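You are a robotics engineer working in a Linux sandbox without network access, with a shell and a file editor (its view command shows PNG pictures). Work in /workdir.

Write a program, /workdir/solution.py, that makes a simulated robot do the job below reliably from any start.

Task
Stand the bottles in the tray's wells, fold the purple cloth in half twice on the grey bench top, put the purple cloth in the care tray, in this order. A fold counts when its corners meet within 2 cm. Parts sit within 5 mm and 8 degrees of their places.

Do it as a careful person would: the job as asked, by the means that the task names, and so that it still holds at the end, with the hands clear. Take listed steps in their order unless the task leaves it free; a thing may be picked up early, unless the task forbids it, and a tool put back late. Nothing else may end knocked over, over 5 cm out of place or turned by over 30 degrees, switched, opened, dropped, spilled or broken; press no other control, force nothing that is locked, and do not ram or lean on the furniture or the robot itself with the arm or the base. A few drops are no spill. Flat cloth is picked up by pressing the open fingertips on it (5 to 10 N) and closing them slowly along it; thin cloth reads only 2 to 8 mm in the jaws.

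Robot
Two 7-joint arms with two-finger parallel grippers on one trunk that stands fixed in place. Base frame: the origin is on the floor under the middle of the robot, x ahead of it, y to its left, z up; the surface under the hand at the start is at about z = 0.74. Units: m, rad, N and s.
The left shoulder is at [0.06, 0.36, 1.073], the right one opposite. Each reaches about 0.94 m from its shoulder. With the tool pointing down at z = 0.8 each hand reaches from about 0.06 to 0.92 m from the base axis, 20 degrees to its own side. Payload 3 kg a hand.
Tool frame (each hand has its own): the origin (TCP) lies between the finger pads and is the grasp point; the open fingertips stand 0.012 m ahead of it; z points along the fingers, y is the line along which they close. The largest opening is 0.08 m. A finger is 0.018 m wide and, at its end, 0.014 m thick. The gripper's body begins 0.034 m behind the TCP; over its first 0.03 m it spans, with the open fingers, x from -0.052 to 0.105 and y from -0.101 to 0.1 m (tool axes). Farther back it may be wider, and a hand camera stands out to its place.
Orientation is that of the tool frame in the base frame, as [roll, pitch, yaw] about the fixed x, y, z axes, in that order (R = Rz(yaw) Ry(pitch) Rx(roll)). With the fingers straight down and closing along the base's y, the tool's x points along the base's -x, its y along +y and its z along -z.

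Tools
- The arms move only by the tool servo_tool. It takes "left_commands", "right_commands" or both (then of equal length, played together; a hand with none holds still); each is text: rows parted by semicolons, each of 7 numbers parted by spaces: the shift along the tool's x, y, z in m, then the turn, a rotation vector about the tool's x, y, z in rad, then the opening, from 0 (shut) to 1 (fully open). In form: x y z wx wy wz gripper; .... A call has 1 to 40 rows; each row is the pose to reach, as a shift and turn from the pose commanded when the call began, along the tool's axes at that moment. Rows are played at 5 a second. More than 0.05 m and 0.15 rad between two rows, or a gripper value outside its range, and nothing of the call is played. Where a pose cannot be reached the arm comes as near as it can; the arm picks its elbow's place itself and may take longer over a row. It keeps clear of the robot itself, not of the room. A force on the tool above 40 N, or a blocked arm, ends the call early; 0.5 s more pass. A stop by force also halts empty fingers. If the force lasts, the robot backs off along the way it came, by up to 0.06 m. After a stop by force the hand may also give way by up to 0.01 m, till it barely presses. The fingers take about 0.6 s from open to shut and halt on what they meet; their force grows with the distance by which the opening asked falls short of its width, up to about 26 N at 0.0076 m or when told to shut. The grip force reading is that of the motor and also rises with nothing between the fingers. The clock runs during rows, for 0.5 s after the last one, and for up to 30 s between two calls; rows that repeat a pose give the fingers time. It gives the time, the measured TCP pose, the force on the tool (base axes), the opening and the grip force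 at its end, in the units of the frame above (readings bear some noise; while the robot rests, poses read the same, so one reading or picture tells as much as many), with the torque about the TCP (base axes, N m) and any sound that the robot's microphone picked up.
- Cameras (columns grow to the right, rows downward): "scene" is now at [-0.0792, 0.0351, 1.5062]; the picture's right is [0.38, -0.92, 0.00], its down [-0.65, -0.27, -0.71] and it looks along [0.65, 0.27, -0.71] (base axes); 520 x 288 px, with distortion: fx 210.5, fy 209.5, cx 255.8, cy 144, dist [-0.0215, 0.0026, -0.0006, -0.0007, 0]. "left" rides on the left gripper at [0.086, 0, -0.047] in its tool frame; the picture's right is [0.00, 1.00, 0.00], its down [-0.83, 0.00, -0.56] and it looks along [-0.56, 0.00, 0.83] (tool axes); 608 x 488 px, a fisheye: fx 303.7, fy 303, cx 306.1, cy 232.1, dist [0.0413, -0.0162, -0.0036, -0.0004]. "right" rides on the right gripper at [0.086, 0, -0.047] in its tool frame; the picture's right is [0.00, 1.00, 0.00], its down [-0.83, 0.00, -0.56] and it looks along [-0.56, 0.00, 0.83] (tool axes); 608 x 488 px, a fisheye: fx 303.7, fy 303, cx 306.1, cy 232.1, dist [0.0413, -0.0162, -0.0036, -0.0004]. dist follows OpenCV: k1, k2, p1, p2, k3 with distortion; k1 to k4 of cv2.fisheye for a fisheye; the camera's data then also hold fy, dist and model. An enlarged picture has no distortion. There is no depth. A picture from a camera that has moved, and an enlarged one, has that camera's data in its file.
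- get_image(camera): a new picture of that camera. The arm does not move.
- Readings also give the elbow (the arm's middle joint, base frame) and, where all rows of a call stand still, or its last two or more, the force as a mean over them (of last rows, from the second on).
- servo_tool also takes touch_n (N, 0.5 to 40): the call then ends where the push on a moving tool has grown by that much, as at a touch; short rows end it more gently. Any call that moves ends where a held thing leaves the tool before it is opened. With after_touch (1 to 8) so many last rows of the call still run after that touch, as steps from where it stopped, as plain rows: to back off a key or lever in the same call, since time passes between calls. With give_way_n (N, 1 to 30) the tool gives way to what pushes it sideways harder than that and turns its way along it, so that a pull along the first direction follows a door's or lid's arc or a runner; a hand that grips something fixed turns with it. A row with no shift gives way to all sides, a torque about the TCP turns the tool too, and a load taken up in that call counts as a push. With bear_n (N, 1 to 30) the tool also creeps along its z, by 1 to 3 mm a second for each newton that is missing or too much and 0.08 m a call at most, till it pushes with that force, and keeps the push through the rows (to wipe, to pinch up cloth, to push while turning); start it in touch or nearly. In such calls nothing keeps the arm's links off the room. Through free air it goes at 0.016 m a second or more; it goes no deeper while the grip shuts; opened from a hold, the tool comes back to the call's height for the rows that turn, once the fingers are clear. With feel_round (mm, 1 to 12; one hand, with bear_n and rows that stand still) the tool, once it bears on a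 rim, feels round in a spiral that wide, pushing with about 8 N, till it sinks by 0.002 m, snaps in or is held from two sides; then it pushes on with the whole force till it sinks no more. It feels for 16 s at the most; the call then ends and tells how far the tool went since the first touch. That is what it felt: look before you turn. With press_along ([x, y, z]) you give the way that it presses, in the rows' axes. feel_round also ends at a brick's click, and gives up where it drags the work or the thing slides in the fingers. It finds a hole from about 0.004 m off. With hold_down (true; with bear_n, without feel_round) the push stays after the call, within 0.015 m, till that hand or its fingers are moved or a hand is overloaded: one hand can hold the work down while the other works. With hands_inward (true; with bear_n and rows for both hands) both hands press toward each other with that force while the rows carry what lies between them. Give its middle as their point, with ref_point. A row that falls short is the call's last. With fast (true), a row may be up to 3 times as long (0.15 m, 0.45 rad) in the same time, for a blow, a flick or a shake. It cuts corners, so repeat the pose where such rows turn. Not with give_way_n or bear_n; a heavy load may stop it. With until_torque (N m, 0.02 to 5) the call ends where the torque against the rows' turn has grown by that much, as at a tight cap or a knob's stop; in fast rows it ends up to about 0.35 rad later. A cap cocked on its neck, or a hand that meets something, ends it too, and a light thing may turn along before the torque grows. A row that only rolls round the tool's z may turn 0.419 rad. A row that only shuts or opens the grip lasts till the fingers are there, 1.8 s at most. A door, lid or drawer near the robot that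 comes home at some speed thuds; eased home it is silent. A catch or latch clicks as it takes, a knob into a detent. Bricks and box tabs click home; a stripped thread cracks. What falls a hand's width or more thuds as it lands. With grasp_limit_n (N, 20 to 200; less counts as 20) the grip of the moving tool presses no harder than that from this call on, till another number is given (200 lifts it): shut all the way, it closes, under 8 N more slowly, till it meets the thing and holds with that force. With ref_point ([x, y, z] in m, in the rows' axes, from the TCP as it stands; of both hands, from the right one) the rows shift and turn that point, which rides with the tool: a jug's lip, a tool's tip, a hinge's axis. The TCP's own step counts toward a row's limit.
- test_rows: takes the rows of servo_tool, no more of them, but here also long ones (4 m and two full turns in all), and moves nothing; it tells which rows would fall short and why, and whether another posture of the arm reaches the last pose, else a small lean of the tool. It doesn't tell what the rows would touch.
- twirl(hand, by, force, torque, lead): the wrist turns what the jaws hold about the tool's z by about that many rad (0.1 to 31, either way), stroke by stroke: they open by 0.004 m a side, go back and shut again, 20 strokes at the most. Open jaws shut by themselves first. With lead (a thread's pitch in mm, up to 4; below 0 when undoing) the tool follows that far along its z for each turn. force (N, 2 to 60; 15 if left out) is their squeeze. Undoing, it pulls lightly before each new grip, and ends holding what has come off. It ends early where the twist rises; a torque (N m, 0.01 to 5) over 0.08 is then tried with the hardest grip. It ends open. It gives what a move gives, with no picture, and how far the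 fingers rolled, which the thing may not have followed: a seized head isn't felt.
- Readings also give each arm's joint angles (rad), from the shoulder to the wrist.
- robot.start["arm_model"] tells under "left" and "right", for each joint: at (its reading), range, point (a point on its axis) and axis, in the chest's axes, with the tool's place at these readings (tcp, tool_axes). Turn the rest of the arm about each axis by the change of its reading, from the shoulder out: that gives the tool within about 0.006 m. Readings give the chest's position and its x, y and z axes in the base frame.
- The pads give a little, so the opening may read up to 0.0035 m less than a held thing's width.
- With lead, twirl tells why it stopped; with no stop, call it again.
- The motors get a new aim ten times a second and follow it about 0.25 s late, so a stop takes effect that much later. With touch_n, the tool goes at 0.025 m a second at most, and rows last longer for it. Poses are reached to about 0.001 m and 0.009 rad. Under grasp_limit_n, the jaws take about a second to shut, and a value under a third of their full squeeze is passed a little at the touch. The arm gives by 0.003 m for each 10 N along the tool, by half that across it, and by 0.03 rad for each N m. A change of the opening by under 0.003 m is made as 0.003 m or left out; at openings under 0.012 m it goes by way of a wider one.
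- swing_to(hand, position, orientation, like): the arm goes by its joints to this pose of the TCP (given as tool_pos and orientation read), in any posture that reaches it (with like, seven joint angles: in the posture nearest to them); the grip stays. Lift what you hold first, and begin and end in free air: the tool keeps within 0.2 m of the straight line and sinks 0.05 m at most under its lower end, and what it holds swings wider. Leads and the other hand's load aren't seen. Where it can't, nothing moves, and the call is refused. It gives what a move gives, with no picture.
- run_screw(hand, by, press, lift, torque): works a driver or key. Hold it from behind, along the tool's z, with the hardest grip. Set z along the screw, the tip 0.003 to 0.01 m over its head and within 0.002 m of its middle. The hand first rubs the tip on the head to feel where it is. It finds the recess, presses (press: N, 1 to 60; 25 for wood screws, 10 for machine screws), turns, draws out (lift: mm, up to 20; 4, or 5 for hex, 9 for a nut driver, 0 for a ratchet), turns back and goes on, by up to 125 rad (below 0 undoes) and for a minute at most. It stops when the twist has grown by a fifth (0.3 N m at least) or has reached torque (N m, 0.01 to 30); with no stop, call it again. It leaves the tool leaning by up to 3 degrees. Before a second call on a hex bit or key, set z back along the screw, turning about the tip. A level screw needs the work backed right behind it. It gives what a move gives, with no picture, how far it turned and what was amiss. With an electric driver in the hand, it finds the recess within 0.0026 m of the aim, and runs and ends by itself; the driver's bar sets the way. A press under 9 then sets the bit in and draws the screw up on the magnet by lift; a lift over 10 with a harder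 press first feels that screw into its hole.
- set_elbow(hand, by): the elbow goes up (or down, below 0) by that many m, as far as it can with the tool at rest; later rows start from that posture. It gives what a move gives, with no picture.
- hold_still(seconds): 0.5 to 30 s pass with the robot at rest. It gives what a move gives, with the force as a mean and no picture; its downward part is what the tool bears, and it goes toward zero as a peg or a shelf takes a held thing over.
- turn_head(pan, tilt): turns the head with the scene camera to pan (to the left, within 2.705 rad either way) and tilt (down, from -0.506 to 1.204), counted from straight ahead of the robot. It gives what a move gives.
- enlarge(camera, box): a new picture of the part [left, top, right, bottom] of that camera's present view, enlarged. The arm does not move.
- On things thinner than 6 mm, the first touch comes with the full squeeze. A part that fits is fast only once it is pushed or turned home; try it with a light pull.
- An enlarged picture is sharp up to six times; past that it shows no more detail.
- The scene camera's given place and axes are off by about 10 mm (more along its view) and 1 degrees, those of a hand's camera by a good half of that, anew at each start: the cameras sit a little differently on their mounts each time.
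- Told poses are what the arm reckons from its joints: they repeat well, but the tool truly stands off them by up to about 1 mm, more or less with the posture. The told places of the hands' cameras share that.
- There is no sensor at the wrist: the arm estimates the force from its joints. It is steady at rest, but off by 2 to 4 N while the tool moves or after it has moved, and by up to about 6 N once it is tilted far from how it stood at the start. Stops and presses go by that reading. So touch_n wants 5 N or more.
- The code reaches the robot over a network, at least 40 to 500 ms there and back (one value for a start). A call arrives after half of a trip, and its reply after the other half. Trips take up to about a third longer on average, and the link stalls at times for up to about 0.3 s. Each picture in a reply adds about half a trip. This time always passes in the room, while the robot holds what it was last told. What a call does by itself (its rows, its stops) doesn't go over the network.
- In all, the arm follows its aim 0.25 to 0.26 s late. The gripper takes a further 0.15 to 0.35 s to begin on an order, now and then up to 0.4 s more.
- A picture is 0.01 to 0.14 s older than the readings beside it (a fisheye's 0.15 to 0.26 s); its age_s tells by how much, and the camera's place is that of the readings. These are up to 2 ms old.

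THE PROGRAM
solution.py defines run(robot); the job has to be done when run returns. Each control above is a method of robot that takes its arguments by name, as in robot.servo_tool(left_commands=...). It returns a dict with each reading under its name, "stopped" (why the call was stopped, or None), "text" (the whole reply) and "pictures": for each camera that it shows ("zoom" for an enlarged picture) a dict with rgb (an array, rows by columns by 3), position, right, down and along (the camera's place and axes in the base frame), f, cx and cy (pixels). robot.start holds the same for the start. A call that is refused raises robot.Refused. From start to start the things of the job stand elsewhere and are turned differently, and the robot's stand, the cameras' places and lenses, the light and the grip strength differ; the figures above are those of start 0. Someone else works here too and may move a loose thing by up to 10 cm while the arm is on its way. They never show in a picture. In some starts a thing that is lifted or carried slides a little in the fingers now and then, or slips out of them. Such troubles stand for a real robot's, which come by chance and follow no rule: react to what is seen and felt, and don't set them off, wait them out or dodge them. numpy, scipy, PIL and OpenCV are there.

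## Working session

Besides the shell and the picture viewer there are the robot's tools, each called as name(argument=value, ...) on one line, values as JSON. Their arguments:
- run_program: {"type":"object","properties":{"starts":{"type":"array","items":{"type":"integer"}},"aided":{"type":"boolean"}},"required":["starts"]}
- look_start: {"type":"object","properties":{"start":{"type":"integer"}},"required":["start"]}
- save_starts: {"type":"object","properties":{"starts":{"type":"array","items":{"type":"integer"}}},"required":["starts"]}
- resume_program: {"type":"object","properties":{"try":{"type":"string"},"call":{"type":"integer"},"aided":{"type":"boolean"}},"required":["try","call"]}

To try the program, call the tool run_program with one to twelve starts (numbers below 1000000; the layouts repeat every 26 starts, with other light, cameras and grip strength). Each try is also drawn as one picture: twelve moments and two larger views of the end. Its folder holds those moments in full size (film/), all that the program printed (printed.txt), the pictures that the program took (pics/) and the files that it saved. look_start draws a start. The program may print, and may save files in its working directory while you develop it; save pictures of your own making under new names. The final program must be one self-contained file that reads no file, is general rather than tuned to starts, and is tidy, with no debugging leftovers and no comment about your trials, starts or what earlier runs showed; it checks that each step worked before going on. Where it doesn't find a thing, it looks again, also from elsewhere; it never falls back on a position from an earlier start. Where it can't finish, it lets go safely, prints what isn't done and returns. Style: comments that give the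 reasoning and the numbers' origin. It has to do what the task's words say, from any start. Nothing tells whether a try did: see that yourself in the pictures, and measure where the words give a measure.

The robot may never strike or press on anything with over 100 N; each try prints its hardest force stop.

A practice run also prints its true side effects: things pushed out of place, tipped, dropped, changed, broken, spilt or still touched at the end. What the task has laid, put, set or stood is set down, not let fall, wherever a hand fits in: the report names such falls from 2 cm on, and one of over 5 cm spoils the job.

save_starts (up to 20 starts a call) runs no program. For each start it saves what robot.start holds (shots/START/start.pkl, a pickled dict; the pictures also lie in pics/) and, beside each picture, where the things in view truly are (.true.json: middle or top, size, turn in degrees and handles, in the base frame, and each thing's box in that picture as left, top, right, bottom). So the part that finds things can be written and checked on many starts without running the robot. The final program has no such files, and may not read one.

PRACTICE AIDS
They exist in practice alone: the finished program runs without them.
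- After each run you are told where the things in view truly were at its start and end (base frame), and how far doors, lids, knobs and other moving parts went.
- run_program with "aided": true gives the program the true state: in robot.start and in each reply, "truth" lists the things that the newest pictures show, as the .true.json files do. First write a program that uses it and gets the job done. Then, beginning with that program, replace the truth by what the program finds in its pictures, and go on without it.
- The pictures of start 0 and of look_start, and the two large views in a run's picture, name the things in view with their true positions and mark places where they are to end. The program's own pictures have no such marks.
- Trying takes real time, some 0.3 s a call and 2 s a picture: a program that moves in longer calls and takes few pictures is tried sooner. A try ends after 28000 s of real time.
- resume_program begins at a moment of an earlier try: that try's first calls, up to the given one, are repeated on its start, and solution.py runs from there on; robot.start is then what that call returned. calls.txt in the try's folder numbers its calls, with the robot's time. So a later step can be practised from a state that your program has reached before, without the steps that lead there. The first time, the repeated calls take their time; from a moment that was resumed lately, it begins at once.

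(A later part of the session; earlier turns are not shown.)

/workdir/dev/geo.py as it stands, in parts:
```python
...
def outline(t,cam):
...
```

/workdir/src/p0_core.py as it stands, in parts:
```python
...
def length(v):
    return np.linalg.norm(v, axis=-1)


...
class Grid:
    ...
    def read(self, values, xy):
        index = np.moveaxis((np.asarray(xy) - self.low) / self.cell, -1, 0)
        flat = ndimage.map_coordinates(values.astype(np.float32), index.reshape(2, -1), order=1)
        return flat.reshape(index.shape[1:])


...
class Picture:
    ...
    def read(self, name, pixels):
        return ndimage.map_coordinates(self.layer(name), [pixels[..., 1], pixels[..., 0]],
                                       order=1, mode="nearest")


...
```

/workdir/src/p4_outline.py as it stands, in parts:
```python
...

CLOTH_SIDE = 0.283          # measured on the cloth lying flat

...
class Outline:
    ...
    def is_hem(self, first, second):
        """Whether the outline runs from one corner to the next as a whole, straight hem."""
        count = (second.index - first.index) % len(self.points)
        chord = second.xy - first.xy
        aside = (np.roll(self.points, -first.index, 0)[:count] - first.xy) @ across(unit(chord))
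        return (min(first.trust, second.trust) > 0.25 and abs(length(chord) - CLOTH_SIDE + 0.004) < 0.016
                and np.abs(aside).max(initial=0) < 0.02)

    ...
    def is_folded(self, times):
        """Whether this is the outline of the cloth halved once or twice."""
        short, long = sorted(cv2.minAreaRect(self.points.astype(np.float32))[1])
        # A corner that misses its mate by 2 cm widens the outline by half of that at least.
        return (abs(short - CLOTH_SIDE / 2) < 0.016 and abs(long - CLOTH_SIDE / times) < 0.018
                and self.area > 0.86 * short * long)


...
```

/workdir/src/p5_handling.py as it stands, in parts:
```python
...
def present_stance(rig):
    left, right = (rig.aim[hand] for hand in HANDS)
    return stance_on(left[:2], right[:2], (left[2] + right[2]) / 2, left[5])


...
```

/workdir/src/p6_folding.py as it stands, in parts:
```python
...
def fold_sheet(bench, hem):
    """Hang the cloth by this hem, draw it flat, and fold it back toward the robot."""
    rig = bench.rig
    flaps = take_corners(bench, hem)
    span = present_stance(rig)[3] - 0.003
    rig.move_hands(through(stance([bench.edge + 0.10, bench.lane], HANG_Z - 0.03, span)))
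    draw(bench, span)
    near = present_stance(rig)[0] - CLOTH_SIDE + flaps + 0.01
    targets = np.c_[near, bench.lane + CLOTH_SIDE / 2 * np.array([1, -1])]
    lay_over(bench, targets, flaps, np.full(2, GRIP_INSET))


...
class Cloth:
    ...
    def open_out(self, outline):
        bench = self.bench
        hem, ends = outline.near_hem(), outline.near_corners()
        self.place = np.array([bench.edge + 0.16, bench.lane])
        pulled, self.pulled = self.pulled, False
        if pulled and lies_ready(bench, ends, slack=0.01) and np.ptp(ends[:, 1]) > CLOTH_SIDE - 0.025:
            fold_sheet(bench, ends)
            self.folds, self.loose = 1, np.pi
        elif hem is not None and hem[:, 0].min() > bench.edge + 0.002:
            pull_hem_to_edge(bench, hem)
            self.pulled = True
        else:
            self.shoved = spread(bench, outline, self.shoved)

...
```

```bash
cd /workdir && cat src/p1_things.py src/p2_bench.py
```

```text
# ------------------------------------------------------------------------------ the tray

# Measured in rectified close-ups. In the tray's own frame x runs along the row of wells,
# from the widest to the narrowest, and y from the compartment to the wells.
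TRAY_HALF = np.array([0.110, 0.138])
TRAY_RIM_Z = BENCH_Z + 0.030
TRAY_FLOOR_Z = BENCH_Z + 0.005
COMPARTMENT = np.array([0.0, -0.028])   # its middle; inside it is 0.21 square
WELL_PLAY = 0.0015                      # each well's radius exceeds its bottle's by this


class Bottle(namedtuple("Bottle", "name radius height hue well")):
    """A kind of bottle. The hue is the bearing of its colour in the (red, blue) layers."""

    CAP_RADIUS, CAP_HEIGHT = 0.010, 0.016
    LABEL_FROM = 0.0305

    @property
    def label_to(self):
        """Where the label's white ends; its top seventh is a dark band."""
        return self.LABEL_FROM + 0.86 * (self.height - 0.035 - self.LABEL_FROM)

    @property
    def shoulder(self):
        return self.height - 0.032

    @property
    def grip_height(self):
        """With the TCP here the pads cover the cap and the tips stay off the shoulder."""
        return self.height - 0.007


# Tallest first, so that the hand's body passes over those that still stand about.
BOTTLES = (Bottle("polish bottle", 0.0200, 0.110, np.radians(-56), (-0.068, 0.110)),
           Bottle("cleaner bottle", 0.0165, 0.098, np.radians(-143), (0.004, 0.110)),
           Bottle("oil bottle", 0.0130, 0.086, np.radians(-81), (0.072, 0.110)))


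def on_tray(tray, xy):
    """Places of the tray's frame in the base frame; a tray is [x, y, yaw]."""
    xy = np.asarray(xy, float)
    return tray[:2] + xy[..., :1] * heading(tray[2]) + xy[..., 1:] * across(heading(tray[2]))


def tray_edges(tray, picture, layer="unblue", wells=True):
    """The tray's outline as the picture should show it, and the far rims of its wells."""
    edges = []
    for out in np.array([[1, 0], [-1, 0], [0, 1], [0, -1]]):
        local = (out + np.linspace(-0.92, 0.92, 24)[:, None] * across(out)) * TRAY_HALF
        normal = on_tray(tray, out) - tray[:2]
        # A side that faces the camera shows its foot, any other its rim. The compartment's
        # walls are rounded off at both, by about a millimetre.
        rounded = local[:, 1] < 0.082
        if (picture.position[:2] - on_tray(tray, out * TRAY_HALF)) @ normal > 0:
            z, inset = BENCH_Z, 0.0005 + 0.0008 * rounded
        else:
            z, inset = TRAY_RIM_Z - 0.0015 * rounded, 0.0002 + 0 * rounded
        edges.append(Edge(at_height(on_tray(tray, local - inset[:, None] * out), z),
                          at_height(normal, 0), layer))
    for bottle in BOTTLES if wells else ():
        middle = on_tray(tray, bottle.well)
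        ring = heading(bearing(middle - picture.position[:2]) + np.linspace(-1.2, 1.2, 14))
        edges.append(Edge(at_height(middle + (bottle.radius + WELL_PLAY) * ring, TRAY_RIM_Z),
                          at_height(-ring, 0), "light"))
    return edges


def tray_box(tray):
    corners = on_tray(tray, cube(np.zeros(3), 1)[:, :2] * (TRAY_HALF + 0.03))
    return at_height(corners, np.tile([BENCH_Z, TRAY_RIM_Z], 4))


def spot_tray(pictures):
    """The tray's rough place: a rectangle of its size with wood inside and none around it."""
    points = at_height(WORKSPACE.xy, TRAY_RIM_Z - 0.01)
    votes, views = 0, 0
    for picture in pictures:
        pixels, seen = picture.project(points), picture.sees(points)
        # The wood's red reads 0.22 to 0.35, that of the brown floor 0.13 at the most.
        wood = (ramp(picture.read("red", pixels), 0.12, 0.22)
                * ramp(picture.read("blue", pixels), -0.05, -0.20))
        votes, views = votes + seen * (2 * wood - 1), views + seen
    votes = (votes / np.maximum(views, 1)).astype(np.float32)
    offsets = Grid((-0.22, -0.22), (0.222, 0.222), WORKSPACE.cell).xy
    best = (0.0, None)
    for yaw in np.arange(0, np.pi, np.radians(3)):
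        beyond = (np.abs(offsets @ np.stack([heading(yaw), across(heading(yaw))], 1))
                  - TRAY_HALF).max(-1)
        inside, around = beyond < 0, (beyond >= 0) & (beyond < 0.025)
        template = (inside / inside.sum() - around / around.sum()).astype(np.float32) / 2
        score = cv2.filter2D(votes, -1, template, borderType=cv2.BORDER_CONSTANT)
        if score.max() > best[0]:
            peak = np.unravel_index(score.argmax(), score.shape)
            best = (score.max(), np.r_[WORKSPACE.place(peak), yaw])
    return best[1] if best[0] > 0.4 else None


def facing_wells(tray, picture):
    """The outline fits both ways round; take the way in which the wells' dark mouths fit too."""
    def contrast(trial):
        ring = heading(np.linspace(0, 2 * np.pi, 24, endpoint=False))
        total = 0.0
        for bottle in BOTTLES:
            inner, outer = (np.log(picture.read("light", picture.project(at_height(
                on_tray(trial, bottle.well) + (bottle.radius + margin) * ring, TRAY_RIM_Z))))
                for margin in (-0.003, 0.005))
            total += np.abs(outer - inner).mean()
        return total
    return max((tray, tray + [0, 0, np.pi]), key=contrast)


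def fit_tray(tray, picture, reach=0.012):
    spread = [0.02, 0.02, 0.1]
    if reach > 0.004:
        tray, _ = fit_edges(lambda t: [(picture, e) for e in tray_edges(t, picture, "warm", False)],
                            tray, spread, (reach, 0.005))
    return fit_edges(lambda t: [(picture, e) for e in tray_edges(t, picture)],
                     tray, spread, (0.003, 0.0015))


def fit_mounts(tray, pictures):
    """The tray's place together with how both hands' cameras truly sit on their mounts.

    The tray keeps still while the cameras turn and shift, so only the true mounts make its
    outline fit in all pictures at once.
    """
    def model(numbers, **how):
        mounts = dict(zip(HANDS, numbers[3:].reshape(2, 6)))
        true = [picture.remounted(mounts[picture.camera]) for picture in pictures]
        return [(p, edge) for p in true for edge in tray_edges(numbers[:3], p, **how)]

    spread = np.r_[0.02, 0.02, 0.1, np.tile([0.005] * 3 + [0.01] * 3, 2)]
    numbers, _ = fit_edges(lambda n: model(n, layer="warm", wells=False),
                           np.r_[tray, np.zeros(12)], spread, (0.018, 0.007))
    first = pictures[0].remounted(numbers[3:9])
    numbers[:3] = facing_wells(numbers[:3], first)
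    numbers, share = fit_edges(model, numbers, spread, (0.003, 0.0015))
    return numbers[:3], dict(zip(HANDS, numbers[3:].reshape(2, 6))), share


# ------------------------------------------------------------------------------ the bottles

def bottle_likeness(picture, bottle, feet, axis):
    """From 0 to 1: coloured body, pale label, coloured shoulder and black cap, each in place."""
    sight = picture.position - feet
    facing = unit(sight - (sight * axis).sum(-1, keepdims=True) * axis)

    def part(radius, height):
        pixels = picture.project(feet + radius * facing + height * axis)
        return [picture.read(name, pixels) for name in ("red", "blue", "light")]

    def coloured(red, blue, tint, tolerance):
        off_hue = np.abs(wrap(np.arctan2(blue, red) - bottle.hue))
        return (ramp(np.hypot(red, blue), tint / 2, tint)
                * ramp(off_hue, tolerance + 0.15, tolerance))

    # The shoulder faces the light and shows the full colour; sheen dulls the body's.
    shoulder = coloured(*part((bottle.radius + 0.008) / 2, bottle.shoulder + 0.005)[:2], 0.9, 0.15)
    body = coloured(*part(bottle.radius, bottle.LABEL_FROM / 2)[:2], 0.35, 0.45)
    red, blue, light = part(bottle.radius, (bottle.LABEL_FROM + bottle.label_to) / 2)
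    label = ramp(np.hypot(red, blue), 0.4, 0.2) * ramp(light, 0.4, 0.6)
    red, blue, light = part(0.003, bottle.height - 0.004)
    cap = ramp(np.hypot(red, blue), 0.25, 0.12) * ramp(light, 0.7, 0.45)
    seen = picture.sees(feet) & picture.sees(feet + bottle.height * axis)
    return seen * cap * shoulder * (0.3 + 0.7 * body) * (0.2 + 0.8 * label)


def spot_bottle(pictures, bottle):
    """The rough place of a bottle that stands on the bench or in a well, or None."""
    feet = at_height(WORKSPACE.xy, BENCH_Z)
    # The cameras' errors part the pictures' peaks by a cell or two, so each is widened.
    scores = np.array([ndimage.gaussian_filter(ndimage.maximum_filter(
        bottle_likeness(picture, bottle, feet, UP), 3), 1.0) for picture in pictures])
    total = (scores**2).sum(0)
    peak = np.unravel_index(total.argmax(), total.shape)
    # Leads, wood and print score up to 0.35, a bottle seen from the side close to 1.
    return WORKSPACE.place(peak) if scores.max(0)[peak] > 0.45 else None


def bottle_edges(picture, bottle, foot, axis, held=False):
    """A bottle's outline and the label's two rims. In the hand, the fingers hide the cap."""
    sight = picture.position - foot
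    sight = sight - (sight @ axis) * axis
    facing, distance = unit(sight), length(sight)
    sideways = np.cross(axis, facing)

    def around(angles):
        return np.cos(angles)[:, None] * facing + np.sin(angles)[:, None] * sideways

    def arc(radius, height, outward, layer, behind=0.0):
        ring = around(behind + np.linspace(-1.1, 1.1, 16))
        return Edge(foot + radius * ring + height * axis, outward * axis, layer)

    def flanks(radius, low, high, layer):
        tangent = np.arccos(min(radius / distance, 1.0))
        heights = np.linspace(low, high, 10)[:, None]
        return [Edge(foot + radius * out + heights * axis, out, layer)
                for out in around(np.array([-tangent, tangent]))]

    edges = [arc(bottle.radius, bottle.LABEL_FROM, 1, "unblue"),
             arc(bottle.radius, bottle.label_to, 1, "light")]
    if held:
        return edges + flanks(bottle.radius, bottle.LABEL_FROM + 0.001, bottle.label_to, "light")
    top = bottle.height
    return (edges + [arc(bottle.CAP_RADIUS - 0.0003, top, 1, "dark", np.pi)]
            + flanks(bottle.radius, 0.004, bottle.LABEL_FROM - 0.002, "unblue")
            + flanks(bottle.CAP_RADIUS, top - 0.012, top - 0.002, "dark"))


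def fit_bottle(picture, bottle, xy, floor=BENCH_Z):
    """A standing bottle's exact place, and how well it fits there."""
    def model(place):
        foot = at_height(place, floor)
        return [(picture, edge) for edge in bottle_edges(picture, bottle, foot, UP)]
    return fit_edges(model, xy, [0.02, 0.02], (0.007, 0.003, 0.0015))


def fit_held_bottle(picture, bottle, foot, axis):
    """A held bottle's foot and axis, starting from where the grip should have left them."""
    def posed(numbers):
        tilted = unit(axis + at_height(numbers[3:], 0))
        return foot + numbers[:3] + bottle.grip_height * (axis - tilted), tilted

    def model(numbers):
        return [(picture, edge) for edge in bottle_edges(picture, bottle, *posed(numbers), True)]

    numbers, share = fit_edges(model, np.zeros(5), [0.002, 0.002, 0.002, 0.02, 0.02],
                               (0.006, 0.003, 0.0012))
    return *posed(numbers), share


# ------------------------------------------------------------------------------ the bench

def purple(picture, pixels):
    """From 0 to 1. The cloth's blue reads 0.3 to 0.7; blue leads and print lack its red."""
    return (ramp(picture.read("blue", pixels), 0.08, 0.24)
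            * ramp(picture.read("red", pixels), -0.08, 0.0))


def largest_patch(mask):
    labels, count = ndimage.label(mask)
    return labels == 1 + np.bincount(labels.ravel())[1:].argmax() if count else mask


def cloth_cells(pictures):
    """The cells of the workspace that most pictures show purple."""
    points = at_height(WORKSPACE.xy, BENCH_Z + 0.01)
    votes = sum(picture.sees(points) * (purple(picture, picture.project(points)) - 0.45)
                for picture in pictures)
    return largest_patch(ndimage.binary_opening(votes > 0, iterations=2))


def bare_cells(pictures):
    """The cells of the workspace that are bare bench top, or lie under the cloth.

    Bare top is neutral in colour and smooth; shadows are too soft to count as edges. A cell
    is bare if any picture shows it so, since tall things hide other cells in each. The
    floor is cut off by the bench's edge, so only the largest patch is kept.
    """
    points = at_height(WORKSPACE.xy, BENCH_Z)
    bare = False
    for picture in pictures:
        pixels = picture.project(points)
        light = picture.read("light", pixels)
        slope = ndimage.gaussian_gradient_magnitude(np.log(light), 0.7)
        rough = (picture.read("tint", pixels) > 0.16) | (slope > 0.05) | (light < 0.5)
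        cloth = ndimage.binary_dilation(purple(picture, pixels) > 0.5, iterations=5)
        bare = bare | (picture.sees(points) & (cloth | ~ndimage.binary_dilation(rough)))
    return largest_patch(bare)


# ------------------------------------------------------------------------------ looking round

# At this height the fingertips pass over the tallest bottle with 5 cm to spare.
CRUISE_Z = 0.92

# Poses from which the two cameras see all of the workspace, each set from another side.
OVERVIEWS = ({"left": [0.38, 0.36, 1.12, -0.2, 0.05, 0], "right": [0.38, -0.16, 1.12, 0.2, 0.05, 0]},
             {"left": [0.62, 0.34, 1.12, -1.2, 0.00, 0], "right": [0.55, -0.22, 1.12, 1.0, 0.00, 0]},
             {"left": [0.55, 0.20, 1.15, 0.4, -0.3, 0], "right": [0.55, -0.30, 1.15, 0.0, -0.3, 0]})


def within_reach(hand, pose):
    """The pose, drawn toward the shoulder as far as it takes."""
    inward = unit(SHOULDER[hand][:2] - pose[:2])
    for _ in range(40):
        if reach_left(hand, pose) > 0:
            break
        pose = shifted(pose, 0.01 * inward)
    return pose


def hand_clearance(pose, opening, points):
    """The gap between a hand and the nearest of some points.

    The hand is three boxes in the tool's axes: fingers, body with camera, and wrist.
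    """
    spread = opening / 2 + 0.028
    boxes = np.array([[[-0.012, -spread, -0.034], [0.012, spread, FINGERTIP]],
                      [[-0.052, -0.101, -0.120], [0.105, 0.101, -0.034]],
                      [[-0.070, -0.070, -0.300], [0.070, 0.070, -0.120]]])
    local = ((points - pose[:3]) @ tool_axes(pose))[:, None]
    outside = np.maximum(boxes[:, 0] - local, local - boxes[:, 1])
    gaps = np.where(outside.max(-1) > 0, length(np.maximum(outside, 0)), outside.max(-1))
    return gaps.min(initial=1.0)


class Bench:
    """What was last seen on the bench, and the ways of looking at it anew."""

    def __init__(self, rig):
        self.rig = rig
        self.tray = None
        self.bottles = {}           # where each stands, be it on the bench or in its well
        self.cloth = self.bare = None
        self.edge = self.lane = None    # x of the front edge; y of the clear strip to fold on

    def overview(self, turn=0):
        poses = OVERVIEWS[turn % len(OVERVIEWS)]
        self.rig.move_hands({hand: [raised(self.rig.aim[hand], max(self.rig.aim[hand][2], 1.0)),
                                    np.array(poses[hand], float)] for hand in HANDS})
        pictures = [self.rig.look(hand) for hand in HANDS]
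        self.cloth, self.bare = cloth_cells(pictures), bare_cells(pictures)
        return pictures

    def search(self, spot):
        """Look over the bench, from further sides if need be, till spot(pictures) finds a thing."""
        pictures = []
        for turn in range(len(OVERVIEWS)):
            pictures += self.overview(turn)
            found = spot(pictures)
            if found is not None:
                return found
        return None

    def over_tray(self):
        """Find the tray anywhere on the bench, and look straight down on it."""
        def spot(pictures):
            tray = spot_tray(pictures)
            if tray is None:
                return None
            view = pose_to_view(at_height(tray, TRAY_RIM_Z), 0.35, 0.0, -0.35)
            self.rig.move("left", within_reach("left", view))
            return spot_tray([self.rig.look("left")])

        tray = self.search(spot)
        if tray is None:
            raise Setback("the tray is nowhere to be seen")
        return tray

    def calibrate(self):
        """Find the tray, and use it to learn how the hands' cameras sit on their mounts."""
        rig = self.rig
        tray = self.over_tray()
        pictures = [rig.look_closely("left", tray_box(tray))]
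        # Turning the hand shows a camera's offset, shifting it sideways shows its twist.
        views = {"left": [(0.9, 0, 0), (0, 0.15, 0.15), (-1.5, -0.1, 0), (0, 0.1, -0.2)],
                 "right": [(0.2, 0.1, -0.3), (0.5, 0.2, -0.1), (1.9, 0.2, 0)]}
        for hand, other in (HANDS, HANDS[::-1]):
            rig.park(other)
            for yaw, lean, aside in views[hand]:
                pose = pose_to_view(at_height(tray, TRAY_RIM_Z) + [0, aside, 0], 0.35, yaw, lean)
                rig.move(hand, within_reach(hand, pose))
                pictures.append(rig.look_closely(hand, tray_box(tray)))
        tray, mounts, share = fit_mounts(tray, pictures)
        if share < 0.55:
            raise Setback("the tray did not look the same from all sides")
        self.tray = tray
        rig.mount.update(mounts)

    def check_tray(self):
        """Refit the tray from where the left hand is. False if it isn't about where it was."""
        picture = self.rig.look_closely("left", tray_box(self.tray))
        tray, share = fit_tray(self.tray, picture)
        if share > 0.5:
            self.tray = tray
        return share > 0.5

    def find_tray(self):
        """Look for the tray all over, as it may have been moved."""
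        tray = self.over_tray()
        tray[2] = self.tray[2] + wrap(tray[2] - self.tray[2], np.pi)
        self.tray = tray
        if not self.check_tray():
            raise Setback("the tray can't be made out")

    def find_cloth(self):
        def spot(pictures):
            cells = WORKSPACE.xy[cloth_cells(pictures)]
            # Even as a tight heap it covers more than a square of 7 cm.
            return cells.mean(0) if len(cells) * WORKSPACE.cell**2 > 0.07**2 else None

        place = self.search(spot)
        if place is None:
            raise Setback("the cloth is nowhere to be seen")
        return place

    def find_lane(self):
        """Find the front edge, which the robot stands square to, and where to fold behind it."""
        rig = self.rig
        self.overview()
        x, y = WORKSPACE.xy[:, 0, 0], WORKSPACE.xy[0, :, 1]
        rough = np.median(x[self.bare[:, np.abs(y) < 0.2].argmax(0)]) - WORKSPACE.cell
        rig.move_hands({"left": [pose_to_view(np.array([rough + 0.10, 0.05, BENCH_Z]), 0.36, 0.0, -0.4)],
                        "right": [PARK["right"]]})
        picture = rig.look_closely("left", cube(np.array([rough, 0.03, BENCH_Z]), [0.04, 0.2, 0]))
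        along = np.linspace(-0.15, 0.2, 60)
        (self.edge,), share = fit_edges(
            lambda edge: [(picture, Edge(at_height(np.c_[0 * along + edge, along], BENCH_Z),
                                         np.array([-1.0, 0, 0]), "light"))],
            [rough], [0.02], (0.02, 0.005, 0.002))
        if share < 0.4:
            raise Setback("the bench's front edge can't be made out")
        # The flat cloth needs bare top, and the hands beside it need room for their cameras.
        free = self.bare[(x > self.edge + 0.02) & (x < self.edge + 0.33)].mean(0) > 0.96
        spare = ndimage.distance_transform_edt(free) * WORKSPACE.cell - CLOTH_SIDE / 2
        obstacles = self.obstacles(cloth=False)
        for i in np.flatnonzero(spare > -0.05):
            spare[i] = min(spare[i], *(
                hand_clearance(pose, 0.04, obstacles) + 0.01 for by in (0.0, 0.15, 0.3)
                for pose in hand_poses(stance([self.edge + by, y[i]], LOW_Z, WIDEST)).values()))
        self.lane = y[(np.minimum(spare, 0.05) - 0.05 * np.abs(y)).argmax()]

    def obstacles(self, but=None, cloth=True):
        """Points on the tops of what stands about."""
        ring = heading(np.arange(8) * np.pi / 4)
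        tray = Grid(-TRAY_HALF, TRAY_HALF + 0.001, 0.011).xy.reshape(-1, 2)
        points = [at_height(on_tray(self.tray, tray), TRAY_RIM_Z)]
        if cloth:
            # A heap of this cloth stands up to 7 cm high.
            points.append(at_height(WORKSPACE.xy[::2, ::2][self.cloth[::2, ::2]], BENCH_Z + 0.07))
        for bottle, xy in self.bottles.items():
            if bottle != but:
                points += [at_height(xy + bottle.CAP_RADIUS * ring, TRAY_FLOOR_Z + bottle.height)]
                points += [at_height(xy + bottle.radius * ring, TRAY_FLOOR_Z + share * bottle.shoulder)
                           for share in (0.5, 0.75, 1.0)]
        return np.concatenate(points)
```

```bash
cd /workdir && cat src/p3_bottles.py; echo ------; cat dev/h2.py dev/e8.py dev/st.py dev/mk.sh dev/lg.sh dev/last.sh dev/views.py dev/e4.py dev/state.py | cut -c1-260
```

```text
# ------------------------------------------------------------------------------ the bottle step

CAP_OPENING = 0.044         # 12 mm to spare on either side of a cap
STANDOFF = 0.07             # from this far back the camera sees a whole bottle


def best_yaw(hand, point, lean, obstacles):
    """The pose at a point with this lean that is in reach and clearest, or None."""
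    ahead = bearing(point - SHOULDER[hand])
    choices = []
    for turn in SIDE[hand] * np.arange(-3.2, 1.5, 0.2):
        pose = pose_at(point, point[2], ahead + turn, lean)
        if min(reach_left(hand, p) for p in (pose, backed_off(pose, STANDOFF), raised(pose, 0.98))) > 0:
            gap = min(hand_clearance(p, CAP_OPENING, obstacles)
                      for p in (pose, backed_off(pose, STANDOFF / 2)))
            if gap > 0.002:
                choices.append((min(gap, 0.015) - 0.002 * abs(wrap(pose[3])), tuple(pose)))
    return np.array(max(choices)[1]) if choices else None


def plan_carry(bench, hand, bottle, start, goal, floor):
    """Poses to take a bottle by its cap and to set it down, as upright as reach allows.

    A bottle is round, so the hand may turn on the way; only its lean has to stay.
    """
    obstacles = bench.obstacles(but=bottle)
    for lean in (0.0, 0.25, 0.45, -0.45, 0.65, -0.65, 0.85, -0.85, -1.05):
        take = best_yaw(hand, at_height(start, BENCH_Z + bottle.grip_height), lean, obstacles)
        if take is not None:
            put = best_yaw(hand, at_height(goal, floor + bottle.grip_height), lean, obstacles)
            if put is not None:
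                return take, put
    return None


def relay_place(bench, bottle):
    """A clear spot that both hands reach, for bottles that are too far for the left hand."""
    room = ndimage.distance_transform_edt(bench.bare & ~bench.cloth) * WORKSPACE.cell
    room = np.minimum(room, 0.06)
    for other, xy in bench.bottles.items():
        if other != bottle:
            room = np.minimum(room, length(WORKSPACE.xy - xy) - 0.04)
    farthest = np.max([length(WORKSPACE.xy - SHOULDER[hand][:2]) for hand in HANDS], axis=0)
    score = room - np.maximum(farthest - 0.74, 0) - 0.02 * length(WORKSPACE.xy - bench.bottles[bottle])
    return WORKSPACE.place(np.unravel_index(score.argmax(), score.shape))


def carrying_height(bench, bottle, start, goal):
    """The height for a bottle's foot on its way: low, so that it can't fall far."""
    obstacles = bench.obstacles(but=bottle)
    way = goal[:2] - start[:2]
    along = np.clip((obstacles[:, :2] - start[:2]) @ way / (way @ way + 1e-9), 0, 1)
    aside = length(obstacles[:, :2] - start[:2] - along[:, None] * way)
    return obstacles[aside < bottle.radius + 0.025, 2].max(initial=BENCH_Z + 0.01) + 0.015


def bottle_box(bottle, xy):
    return cube(at_height(xy, BENCH_Z + bottle.height / 2), [0.035, 0.035, bottle.height / 2 + 0.01])


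def holds_cap(rig, hand):
    return abs(rig.width(hand) - 2 * Bottle.CAP_RADIUS + 0.0015) < 0.004


def take_bottle(rig, hand, bottle, pose):
    """Come close, look again in case the bottle was moved meanwhile, and grip its cap."""
    rig.opening[hand] = CAP_OPENING
    rig.travel(hand, backed_off(pose, STANDOFF), CRUISE_Z)
    for _ in range(3):
        picture = rig.look_closely(hand, bottle_box(bottle, pose[:2]))
        xy, share = fit_bottle(picture, bottle, pose[:2])
        if share < 0.5:
            raise Setback(f"the {bottle.name} is not where it was seen")
        miss, pose = length(xy - pose[:2]), np.r_[xy, pose[2:]]
        if miss < 0.004:
            break
        rig.move(hand, backed_off(pose, STANDOFF))
    rig.move(hand, pose, speed=0.15)
    rig.settle(hand, pose)
    rig.grip({hand: 0.0})
    if not holds_cap(rig, hand):
        raise Setback(f"the fingers missed the cap of the {bottle.name}")


def let_go_of_bottle(rig, hand):
    rig.grip({hand: CAP_OPENING})
    rig.move(hand, backed_off(rig.aim[hand], STANDOFF), speed=0.15)


def held_bottle(rig, hand, bottle):
    """The held bottle's foot and axis, by a close look."""
    pose = rig.pose(hand)
    foot = pose[:3] - bottle.grip_height * UP
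    picture = rig.look_closely(hand, cube(foot + 0.04 * UP, [0.03, 0.03, 0.04]))
    seen_foot, axis, share = fit_held_bottle(picture, bottle, foot, UP)
    return (seen_foot, axis) if share > 0.4 else (foot, UP)


def carry_bottle(bench, hand, bottle, put, least=0.0):
    rig = bench.rig
    z = max(carrying_height(bench, bottle, rig.aim[hand], put), least) + bottle.grip_height
    rig.move(hand, raised(rig.aim[hand], z), raised(put, z), speed=0.2)
    if not holds_cap(rig, hand):
        raise Setback(f"the {bottle.name} slipped out of the fingers")


def set_on_bench(bench, hand, bottle, put):
    rig = bench.rig
    carry_bottle(bench, hand, bottle, put)
    rig.move(hand, shifted(put, [0, 0, 0.012]))
    rig.touch_down(hand, put[2] - 0.003)
    let_go_of_bottle(rig, hand)
    bench.bottles[bottle] = put[:2]


def set_in_well(bench, bottle, put):
    """Line the held bottle up with its well by sight, and lower it till it stands."""
    rig = bench.rig
    carry_bottle(bench, "left", bottle, put, least=TRAY_RIM_Z + 0.05)
    hover = rig.aim["left"][2]
    for _ in range(4):
        if not bench.check_tray():
            raise Setback("the tray is not where it was seen")
        foot, axis = held_bottle(rig, "left", bottle)
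        well = on_tray(bench.tray, bottle.well)
        over = shifted(rig.pose("left"), at_height(well, TRAY_RIM_Z + 0.005) - foot)
        rig.move("left", raised(over, hover), over, speed=0.15)
        rig.settle("left", over)
        rig.touch_down("left", over[2] - 0.034)
        # The well is 25 mm deep; a bottle on its rim has come down by 5 only.
        if over[2] - rig.pose("left")[2] > 0.024:
            let_go_of_bottle(rig, "left")
            bench.bottles[bottle] = well
            return
        rig.move("left", raised(over, hover), speed=0.15)
    raise Setback(f"the {bottle.name} would not go into its well")


def stand_bottle(bench, bottle):
    """One stage of a bottle's way: into its well, or to where the left hand can get it."""
    rig = bench.rig

    def spot(pictures):
        found = {kind: spot_bottle(pictures, kind) for kind in BOTTLES}
        bench.bottles.update({kind: xy for kind, xy in found.items() if xy is not None})
        return found[bottle]

    start = bench.search(spot)
    if start is None:
        raise Setback(f"the {bottle.name} is nowhere to be seen")
    plan = plan_carry(bench, "left", bottle, start, on_tray(bench.tray, bottle.well), TRAY_FLOOR_Z)
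    if plan is not None and abs(plan[0][4]) < 0.3:
        rig.park("right")
        take_bottle(rig, "left", bottle, plan[0])
        set_in_well(bench, bottle, plan[1])
        return True
    relay = relay_place(bench, bottle)
    plans = {hand: plan_carry(bench, hand, bottle, start, relay, BENCH_Z) for hand in HANDS}
    able = [hand for hand in HANDS if plans[hand] is not None]
    if not able:
        raise Setback(f"no hand can get at the {bottle.name}")
    hand = min(able, key=lambda hand: abs(plans[hand][0][4]))
    rig.park(*(other for other in HANDS if other != hand))
    take_bottle(rig, hand, bottle, plans[hand][0])
    set_on_bench(bench, hand, bottle, plans[hand][1])
    return False


------
# ---- cloth logging
NS=[0]
def tc(rig,fresh=False):
    if fresh: rig.robot.get_image(camera='scene')
    t=TRUTH.get('purple cloth')
    return None if t is None else np.array(t['own_corners'])
def gapstr(c):
    if c is None: return ''
    D=length(c[:,None]-c[None]); 
    return str(np.round(1000*(c-[0,0,0.74])).astype(int).tolist()).replace(' ','')+' gaps '+' '.join('%.0f'%(1000*D[i,j]) for i,j in ((0,1),(1,2),(2,3),(3,0),(0,2),(1,3)))
def draw_outline(o,tag,half=0.22,marks=()):
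    g=Grid(o.middle-half,o.middle+half,half/200); p=o.picture
    px=p.project(at_height(g.xy[::-1,::-1],BENCH_Z+0.003)).astype(np.float32)
    im=cv2.remap(p.data['rgb'][...,::-1],px[...,0],px[...,1],cv2.INTER_AREA)
    im=np.clip(im*(190/p.grey.mean()),0,255).astype(np.uint8)
    U=lambda q:tuple(int(v) for v in (len(g.xy)-1-(np.array(q)[:2]-g.low)/g.cell)[::-1])
    for i,q in enumerate(TRUTH.get('purple cloth',{}).get('own_corners',[])):
        cv2.circle(im,U(q),3,(0,255,0) if q[2]<0.75 else (0,200,255),1); cv2.putText(im,str(i),(U(q)[0]+5,U(q)[1]),0,0.5,(0,255,0),1)
    for t in o.tips():
        if t.trust>0.15: cv2.putText(im,'%.0f'%(10*t.trust),(U(t.xy)[0]-14,U(t.xy)[1]+12),0,0.45,(255,255,255),1)
    for q in marks: cv2.drawMarker(im,U(q),(0,0,255),cv2.MARKER_CROSS,10,2)
    cv2.putText(im,tag,(5,45),0,0.6,(0,255,255),2)
    return im
LAST={}
_view=Cloth.view
def view(self,*a,**k):
    pass
    o=_view(self,*a,**k); rig=self.bench.rig
    if AIDED: rig.robot.get_image(camera='scene')
    rect=sorted(cv2.minAreaRect(o.points.astype(np.float32))[1])
    tag='v%d #%d f%d'%(NS[0],rig.robot.n,self.folds)
    log('VIEW',tag,'t=%.0f'%rig.readings['clock'],'area %.2f'%(o.area/CLOTH_SIDE**2),'rect %.0f x %.0f fill %.2f'%(1000*rect[0],1000*rect[1],o.area/rect[0]/rect[1]),gapstr(tc(rig)))
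    LAST.update(o=o,tag=tag,name=f'snap{NS[0]:02d}.png'); cv2.imwrite(LAST['name'],draw_outline(o,tag))
    pickle.dump(dict(data={k:v for k,v in o.picture.data.items()},grey=o.picture.grey,mount=rig.mount,middle=o.grid.low+0.3,truth=tc(rig),folds=self.folds,edge=self.bench.edge),open(f'view{NS[0]:02d}.pkl','wb'))
    pickle.dump(dict(mount=rig.mount,grey=rig.grey,tray=self.bench.tray,edge=self.bench.edge,lane=self.bench.lane,bare=self.bench.bare,cloth=self.bench.cloth,C={k:v for k,v in self.__dict__.items() if k!='bench'},n=rig.robot.n),open(f'state{NS[0]:02d}.pkl','wb
    NS[0]+=1
    return o
Cloth.view=view
_pinch=pinch
def pinch(rig,*hands):
    if LAST: cv2.imwrite(LAST['name'],draw_outline(LAST['o'],LAST['tag'],marks=[rig.aim[h] for h in hands]))
    try: _pinch(rig,*hands)
    finally: log('PINCH',[rig.width(h) for h in hands])
_letgo=let_go_of_cloth
def let_go_of_cloth(rig,*hands):
    if AIDED: log('LETGO',[rig.pose(h)[:3] for h in hands],[rig.width(h) for h in hands],gapstr(tc(rig,True)))
    _letgo(rig,*hands)
_to=take_overhang
def take_overhang(bench,poses):
    rig=bench.rig; _to(bench,poses)
    log('TOOK',[rig.pose(h)[:3] for h in poses],[rig.width(h) for h in poses],gapstr(tc(rig,True)) if AIDED else '')
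    if AIDED:
      for h in poses:
        p=rig.look_closely(h,cube(rig.pose(h)[:3],[0.025,0.025,0.025]))
        cv2.imwrite(f'snap{NS[0]-1:02d}{h[0]}.png',np.clip(p.data['rgb'][...,::-1]*(200/p.grey.mean()),0,255).astype(np.uint8))
_sc=see_corner
def see_corner(rig,hand,e,d):
    r=_sc(rig,hand,e,d)
    if AIDED and hand=='right': log('MID',gapstr(tc(rig,True)))
    return r
watch('stretch','shove','see_corner','take_corners','pull_hem_to_edge','fold_sheet','fold_strip','stow','spread')
AIDED=True
def resume(robot,s):
    rig=Rig(Spy(robot)); bench=Bench(rig)
    rig.mount['left'],rig.mount['right'],bench.tray=(np.array(v) for v in STATES[s])
    bench.bottles={b:on_tray(bench.tray,b.well) for b in BOTTLES}
    return rig,bench
STATES={1:([0.0036,-0.0064,-0.0043,-0.0115,-0.0102,-0.0076],[0.0043,0,0.0035,-0.0005,0.0002,-0.0093],[0.6899,0.4086,1.6906]),
        11:([0.004,0.0015,0.0112,0.0033,-0.0002,-0.0032],[-0.0026,0.0018,-0.0013,-0.007,-0.0024,-0.0086],[0.5963,0.3746,2.2043])}
def run(robot):
    rig,bench,cloth=restore(robot)
    for k in range(STEPS):
        try:
            if cloth.advance(): break
        except Setback as e:
            print('SETBACK',e); log('SETBACK',e); break
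    else: cloth.view()
# usage: st.py RUN VIEWNO STEPS [START]  -> dev/state.py, prints the call to resume from
import sys,glob,pickle,zlib,base64,re
d=glob.glob(f'/workdir/runs/{sys.argv[1]}*')[0]
raw=open(f'{d}/state{int(sys.argv[2]):02d}.pkl','rb').read(); S=pickle.loads(raw)
open('/workdir/dev/state.py','w').write(f'''
import zlib,base64
STATE=pickle.loads(zlib.decompress(base64.b64decode({base64.b64encode(zlib.compress(raw))!r})))
def restore(robot):
    rig=Rig(Spy(robot)); bench=Bench(rig); S=STATE
    rig.mount,rig.grey=S['mount'],S['grey']; bench.tray,bench.edge,bench.lane,bench.bare,bench.cloth=(S[k] for k in ('tray','edge','lane','bare','cloth'))
    bench.bottles={{b:on_tray(bench.tray,b.well) for b in BOTTLES}}
    for h in HANDS: rig.look(h)
    cloth=Cloth(bench); cloth.__dict__.update(S['C'])
    return rig,bench,cloth
STEPS={sys.argv[3]}
''')
calls=[l for l in open(d+'/calls.txt').read().splitlines() if l.strip()]
last=int(re.match(r'\s*(\d+)',calls[-1]).group(1))
own=max(int(m) for m in re.findall(r'^  #(\d+) ',open(d+'/log.txt').read(),re.M))
print(d.split('/')[-1],'resume at',last-own+S['n'])
#!/bin/bash
cd /workdir; cat src/p[0-8]*.py dev/hooks.py "${@/#/dev/}" > solution.py; python3 dev/names.py solution.py; date
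#!/bin/bash
# usage: lg.sh RUNDIRGLOB : the log without the per-call lines
cd /workdir; for d in runs/$1*; do echo "== $d"; grep -v '^  #' $d/log.txt | grep -v -E "${2:-zzzz}" | cut -c1-200; done
#!/bin/bash
cd /workdir; d=$(ls -d runs/* | tail -1); python3 dev/mont.py ${1:-3} ${2:-600} $d/snap*.png; date
exec(open('/workdir/dev/load.py').read())
def loadview(f):
    V=pickle.load(open(f,'rb')); p=Picture(V['data'],'left',V['mount']['left'],V['grey'])
    return V,Outline(p,V['middle'],BENCH_Z+0.003)
def run(robot):
    rig=Rig(Spy(robot)); bench=Bench(rig)
    bench.calibrate()
    for b in BOTTLES:
        for k in range(5):
            try:
                if stand_bottle(bench,b): break
            except Setback as e:
                print(b.name,e); log('SETBACK',e)
                rig.grip({h:CAP_OPENING for h in HANDS})
    pics=bench.overview()
    cv2.imwrite('bare.png',np.stack([bench.cloth,bench.bare,bench.bare],-1).astype(np.uint8)*255)
    print('state',{h:np.round(rig.mount[h],4).tolist() for h in HANDS},np.round(bench.tray,4).tolist(),rig.robot.n)
    pickle.dump((rig.mount,bench.tray,rig.grey),open('state.pkl','wb'))

import zlib,base64
STATE=pickle.loads(zlib.decompress(base64.b64decode(b'eJzt281rHOcdwPEdWVJs3EBIQ/ChlwbSikBNkkLIoWFFRJuQjU0wCeSF1Ohl7Ukqa81qt0UQt87BcgSTS/0YSgmh9BboH1CCYRN8KCSQQxpSCjmE5lR6aHsJtLik+yrNaOfleZ55Zp5nVt/PwR5LO/P8fl/Jxpbtq/M3/zpXG7oiloKFS63uVkcMLuc3mxc6Irh/q3vp8s7p8+
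def restore(robot):
    rig=Rig(Spy(robot)); bench=Bench(rig); S=STATE
    rig.mount,rig.grey=S['mount'],S['grey']; bench.tray,bench.edge,bench.lane,bench.bare,bench.cloth=(S[k] for k in ('tray','edge','lane','bare','cloth'))
    bench.bottles={b:on_tray(bench.tray,b.well) for b in BOTTLES}
    for h in HANDS: rig.look(h)
    cloth=Cloth(bench); cloth.__dict__.update(S['C'])
    return rig,bench,cloth
STATE["C"]["pulled"]=True; STEPS=5
```

```bash
cd /workdir && cat dev/hooks.py | cut -c1-220; dev/lg.sh 047 | head -40; ls runs/047*
```

```text
# ---- development hooks
import functools, pickle, time
np.set_printoptions(suppress=True, linewidth=200, precision=3)
TRUTH = {}
def log(*a):
    with open('log.txt', 'a') as f: print(*(str(x).replace("\n", "").replace("array", "") for x in a), file=f)
class Spy:
    def __init__(s, r):
        s.r = r; s.start = r.start; s.Refused = r.Refused; s.n = 0; s.see(r.start)
    def see(s, o):
        for t in o.get('truth') or []: TRUTH[t['name']] = t
    def __getattr__(s, name):
        def call(**kw):
            o = getattr(s.r, name)(**kw); s.n += 1; s.see(o)
            if name == 'servo_tool':
                for h in HANDS:
                    if h + '_commands' in kw:
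                        log(f"  #{s.n} t={o['clock']:.1f} {h[0]} p={o[h+'_tool_pos']} F={o[h+'_force']} w={o[h+'_width']} q={np.round(o[h+'_joint angles'],1).tolist()}", {k: v for k, v in kw.items() if 'commands' not in 
                for l in o['text'].splitlines():
                    if 'out of reach' in l: log('SHORT', f'#{s.n}', l[:230], np.round(o[l.split()[0] + '_joint angles'], 2) if l.split()[0] in HANDS else '')
            elif name in ('swing_to', 'set_elbow'): log(f"  #{s.n} {name} t={o['clock']:.1f}", kw['hand'], o[kw['hand'] + '_joint angles'])
            elif name in ('get_image', 'enlarge'): log(f"  #{s.n} {name} {kw['camera']}")
            return o
        return call
def _short(v):
    if isinstance(v, Bottle): return v.name[:3]
    if isinstance(v, np.ndarray): return str(v) if v.size < 14 else f'array{v.shape}'
    if isinstance(v, (tuple, list)): return '(' + ', '.join(_short(x) for x in v[:6]) + ')'
    if isinstance(v, dict): return '{' + ', '.join(f'{_short(k)}: {_short(x)}' for k, x in v.items()) + '}'
    if isinstance(v, (float, np.floating)): return '%.4f' % v
    if isinstance(v, (str, int, bool, type(None), np.bool_)): return str(v)
    return type(v).__name__
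def watch(*names):
    for n in names:
        if n not in globals(): continue
        def mk(f, n=n):
            @functools.wraps(f)
            def g(*a, **k):
                o = f(*a, **k); log(n, _short([x for x in a if not isinstance(x, (Picture, Rig, Bench, list))]), '->', _short(o)); return o
            return g
        globals()[n] = mk(globals()[n])
watch('spot_tray', 'fit_tray', 'fit_mounts', 'fit_bottle', 'fit_held_bottle', 'plan_carry', 'relay_place')
== runs/047_start11
VIEW v0 #5 f0 t=306 area 0.74 rect 247 x 289 fill 0.83 [[341,110,-10],[335,-177,-3],[579,-55,6],[468,65,1]] gaps 287 273 164 135 290 276
TOOK [array([0.3413, 0.0905, 0.7744]), array([ 0.3414, -0.1551,  0.7746])] [0.0019, 0.0019] [[339,108,38],[337,-172,42],[571,-51,6],[459,67,1]] gaps 280 266 163 132 283 271
take_corners ([[ 0.3383  0.1115]
 [ 0.3331 -0.1775]]) -> [0.0143 0.0195]
SHORT #18 left hand out of reach, approached as far as the arm can: row 14 (row 14: the arm would meet the other arm; short by 0.012 m and 0.0 rad) [ 2.08  1.09 -1.34  2.42  1.4   1.06 -1.81]
see_corner (left, [0.3918 0.1095], [-1.  1.]) -> [0.3797 0.1045]
MID [[531,108,114],[538,-171,118],[379,-184,1],[379,105,1]] gaps 279 198 289 189 348 339
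see_corner (right, [ 0.3971 -0.1735], [-1. -1.]) -> [ 0.3786 -0.1813]
see_corner (left, [0.3797 0.1045], [-1.  1.]) -> [0.3807 0.1047]
MID [[421,102,49],[425,-177,54],[376,-184,1],[379,105,1]] gaps 279 73 289 64 293 291
see_corner (right, [ 0.3786 -0.1813], [-1. -1.]) -> [ 0.3758 -0.1818]
LETGO [array([0.4019, 0.0831, 0.7643]), array([ 0.4012, -0.1604,  0.7642])] [0.0019, 0.0019] [[402,101,28],[402,-177,33],[370,-186,1],[378,105,1]] gaps 278 46 291 36 290 285
fold_sheet ([[ 0.3383  0.1115]
 [ 0.3331 -0.1775]]) -> None
VIEW v1 #36 f1 t=355 area 0.55 rect 150 x 303 fill 0.97 [[377,102,2],[378,-180,4],[370,-186,1],[378,105,1]] gaps 282 10 291 3 288 285
pull_hem_to_edge ([[ 0.379   0.105 ]
 [ 0.3707 -0.1827]]) -> None
VIEW v2 #44 f0 t=373 area 0.54 rect 149 x 301 fill 0.97 [[336,109,-3],[343,-174,2],[337,-179,-5],[337,111,-4]] gaps 283 10 290 2 288 285
TOOK [array([0.3411, 0.094 , 0.7721]), array([ 0.342 , -0.1565,  0.7751])] [0.0023, 0.0023] [[338,109,38],[343,-174,35],[337,-177,38],[338,109,36]] gaps 283 7 286 2 286 283
take_corners ([[ 0.3366  0.115 ]
 [ 0.3356 -0.1789]]) -> [0.016 0.017]
SETBACK the corner to fold onto can't be seen
calls.txt
film
film.png
log.txt
pics
printed.txt
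snap00.png
snap00l.png
snap00r.png
snap01.png
snap02.png
snap02l.png
snap02r.png
solution.py
state00.pkl
state01.pkl
state02.pkl
view00.pkl
view01.pkl
view02.pkl
```

View /workdir/runs/047_start11/snap01.png

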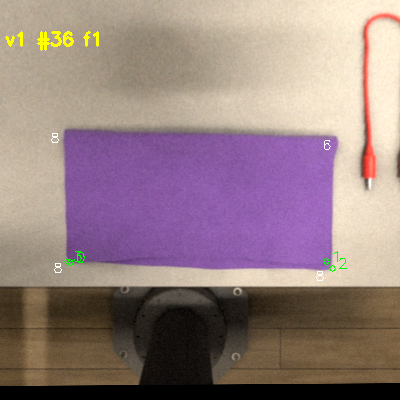

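```bash
cd /workdir && python3 - <<'E'
import re
p='src/p4_outline.py'; s=open(p).read()
s=s.replace('CLOTH_SIDE = 0.283          # measured on the cloth lying flat','CLOTH_SIDE = 0.29           # measured from corner to corner on the cloth lying flat')
s=s.replace('abs(length(chord) - CLOTH_SIDE + 0.004) < 0.016','abs(length(chord) - CLOTH_SIDE + 0.008) < 0.019')
s=s.replace('''        # A corner that misses its mate by 2 cm widens the outline by half of that at least.
        return (abs(short - CLOTH_SIDE / 2) < 0.016 and abs(long - CLOTH_SIDE / times) < 0.018
''','''        # The rolled creases and the blur add some 6 mm to a neat fold's outline.
        return (abs(short - CLOTH_SIDE / 2 - 0.006) < 0.018 and abs(long - CLOTH_SIDE / times - 0.006) < 0.022
''')
open(p,'w').write(s)
p='src/p6_folding.py'; s=open(p).read()
s=s.replace('near = present_stance(rig)[0] - CLOTH_SIDE + flaps + 0.01','near = present_stance(rig)[0] - CLOTH_SIDE + flaps')
s=s.replace('np.ptp(ends[:, 1]) > CLOTH_SIDE - 0.025','np.ptp(ends[:, 1]) > CLOTH_SIDE - 0.03')
open(p,'w').write(s)
E
python3 dev/st.py 047 1 4; dev/mk.sh h2.py state.py e8.py
```

```text
047_start11 resume at 222
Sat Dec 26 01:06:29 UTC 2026
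```

resume_program(try="047_start11", call=222, aided=true)

```text
start 11: the program ran to its end; ended at 448 s after 53 calls; force stops 0; side effects: none; picture: runs/048_start11/film.png
truly, at the start (base frame, m): care tray middle [0.597, 0.374, 0.755], turned 126.0 degrees; polish bottle middle [0.794, -0.14, 0.795], turned -57.0 degrees; cleaner bottle middle [0.403, -0.096, 0.789], turned -129.0 degrees; oil bottle middle [0.697, -0.316, 0.783], turned -111.0 degrees; purple cloth middle [0.626, 0.109, 0.757], its own corners [[0.556, 0.133, 0.741], [0.53, 0.069, 0.743], [0.661, 0.13, 0.762], [0.576, 0.18, 0.741]], 24% lying open; grey bench top top [0.699, -0.467, 0.74], turned -90.0 degrees; tray top [0.619, 0.391, 0.745], turned 126.0 degrees; red lead middle [0.581, -0.245, 0.743]; yellow lead middle [0.58, -0.33, 0.743]; red plug middle [0.481, -0.225, 0.746], turned -90.0 degrees; red plug middle [0.481, -0.265, 0.746], turned -90.0 degrees; yellow plug middle [0.481, -0.31, 0.746], turned -90.0 degrees; yellow plug middle [0.481, -0.35, 0.746], turned -90.0 degrees; orange plug middle [0.48, -0.46, 0.746], turned -180.0 degrees; modular synthesizer middle [0.62, -0.535, 0.772], turned -90.0 degrees; orange plug middle [0.44, -0.46, 0.746], turned -180.0 degrees
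truly, at the end (base frame, m): care tray middle [0.597, 0.374, 0.755], turned 126.0 degrees; polish bottle middle [0.548, 0.254, 0.8], turned -62.0 degrees; cleaner bottle middle [0.505, 0.313, 0.794], turned -140.0 degrees; oil bottle middle [0.466, 0.366, 0.788], turned -126.0 degrees; purple cloth middle [0.455, -0.034, 0.744], its own corners [[0.349, -0.03, 0.742], [0.368, -0.034, 0.743], [0.362, -0.037, 0.75], [0.349, -0.03, 0.741]], 27% lying open; tray top [0.619, 0.391, 0.745], turned 126.0 degrees; red plug middle [0.481, -0.225, 0.746], turned -90.0 degrees; orange plug middle [0.44, -0.46, 0.746], turned -180.0 degrees; orange plug middle [0.48, -0.46, 0.746], turned -180.0 degrees; red plug middle [0.481, -0.265, 0.746], turned -90.0 degrees; yellow plug middle [0.481, -0.35, 0.746], turned -90.0 degrees; orange lead middle [0.46, -0.56, 0.743]; red lead middle [0.581, -0.245, 0.743]; yellow plug middle [0.481, -0.31, 0.746], turned -90.0 degrees; modular synthesizer middle [0.62, -0.535, 0.772], turned -90.0 degrees; yellow lead middle [0.58, -0.33, 0.743]
```

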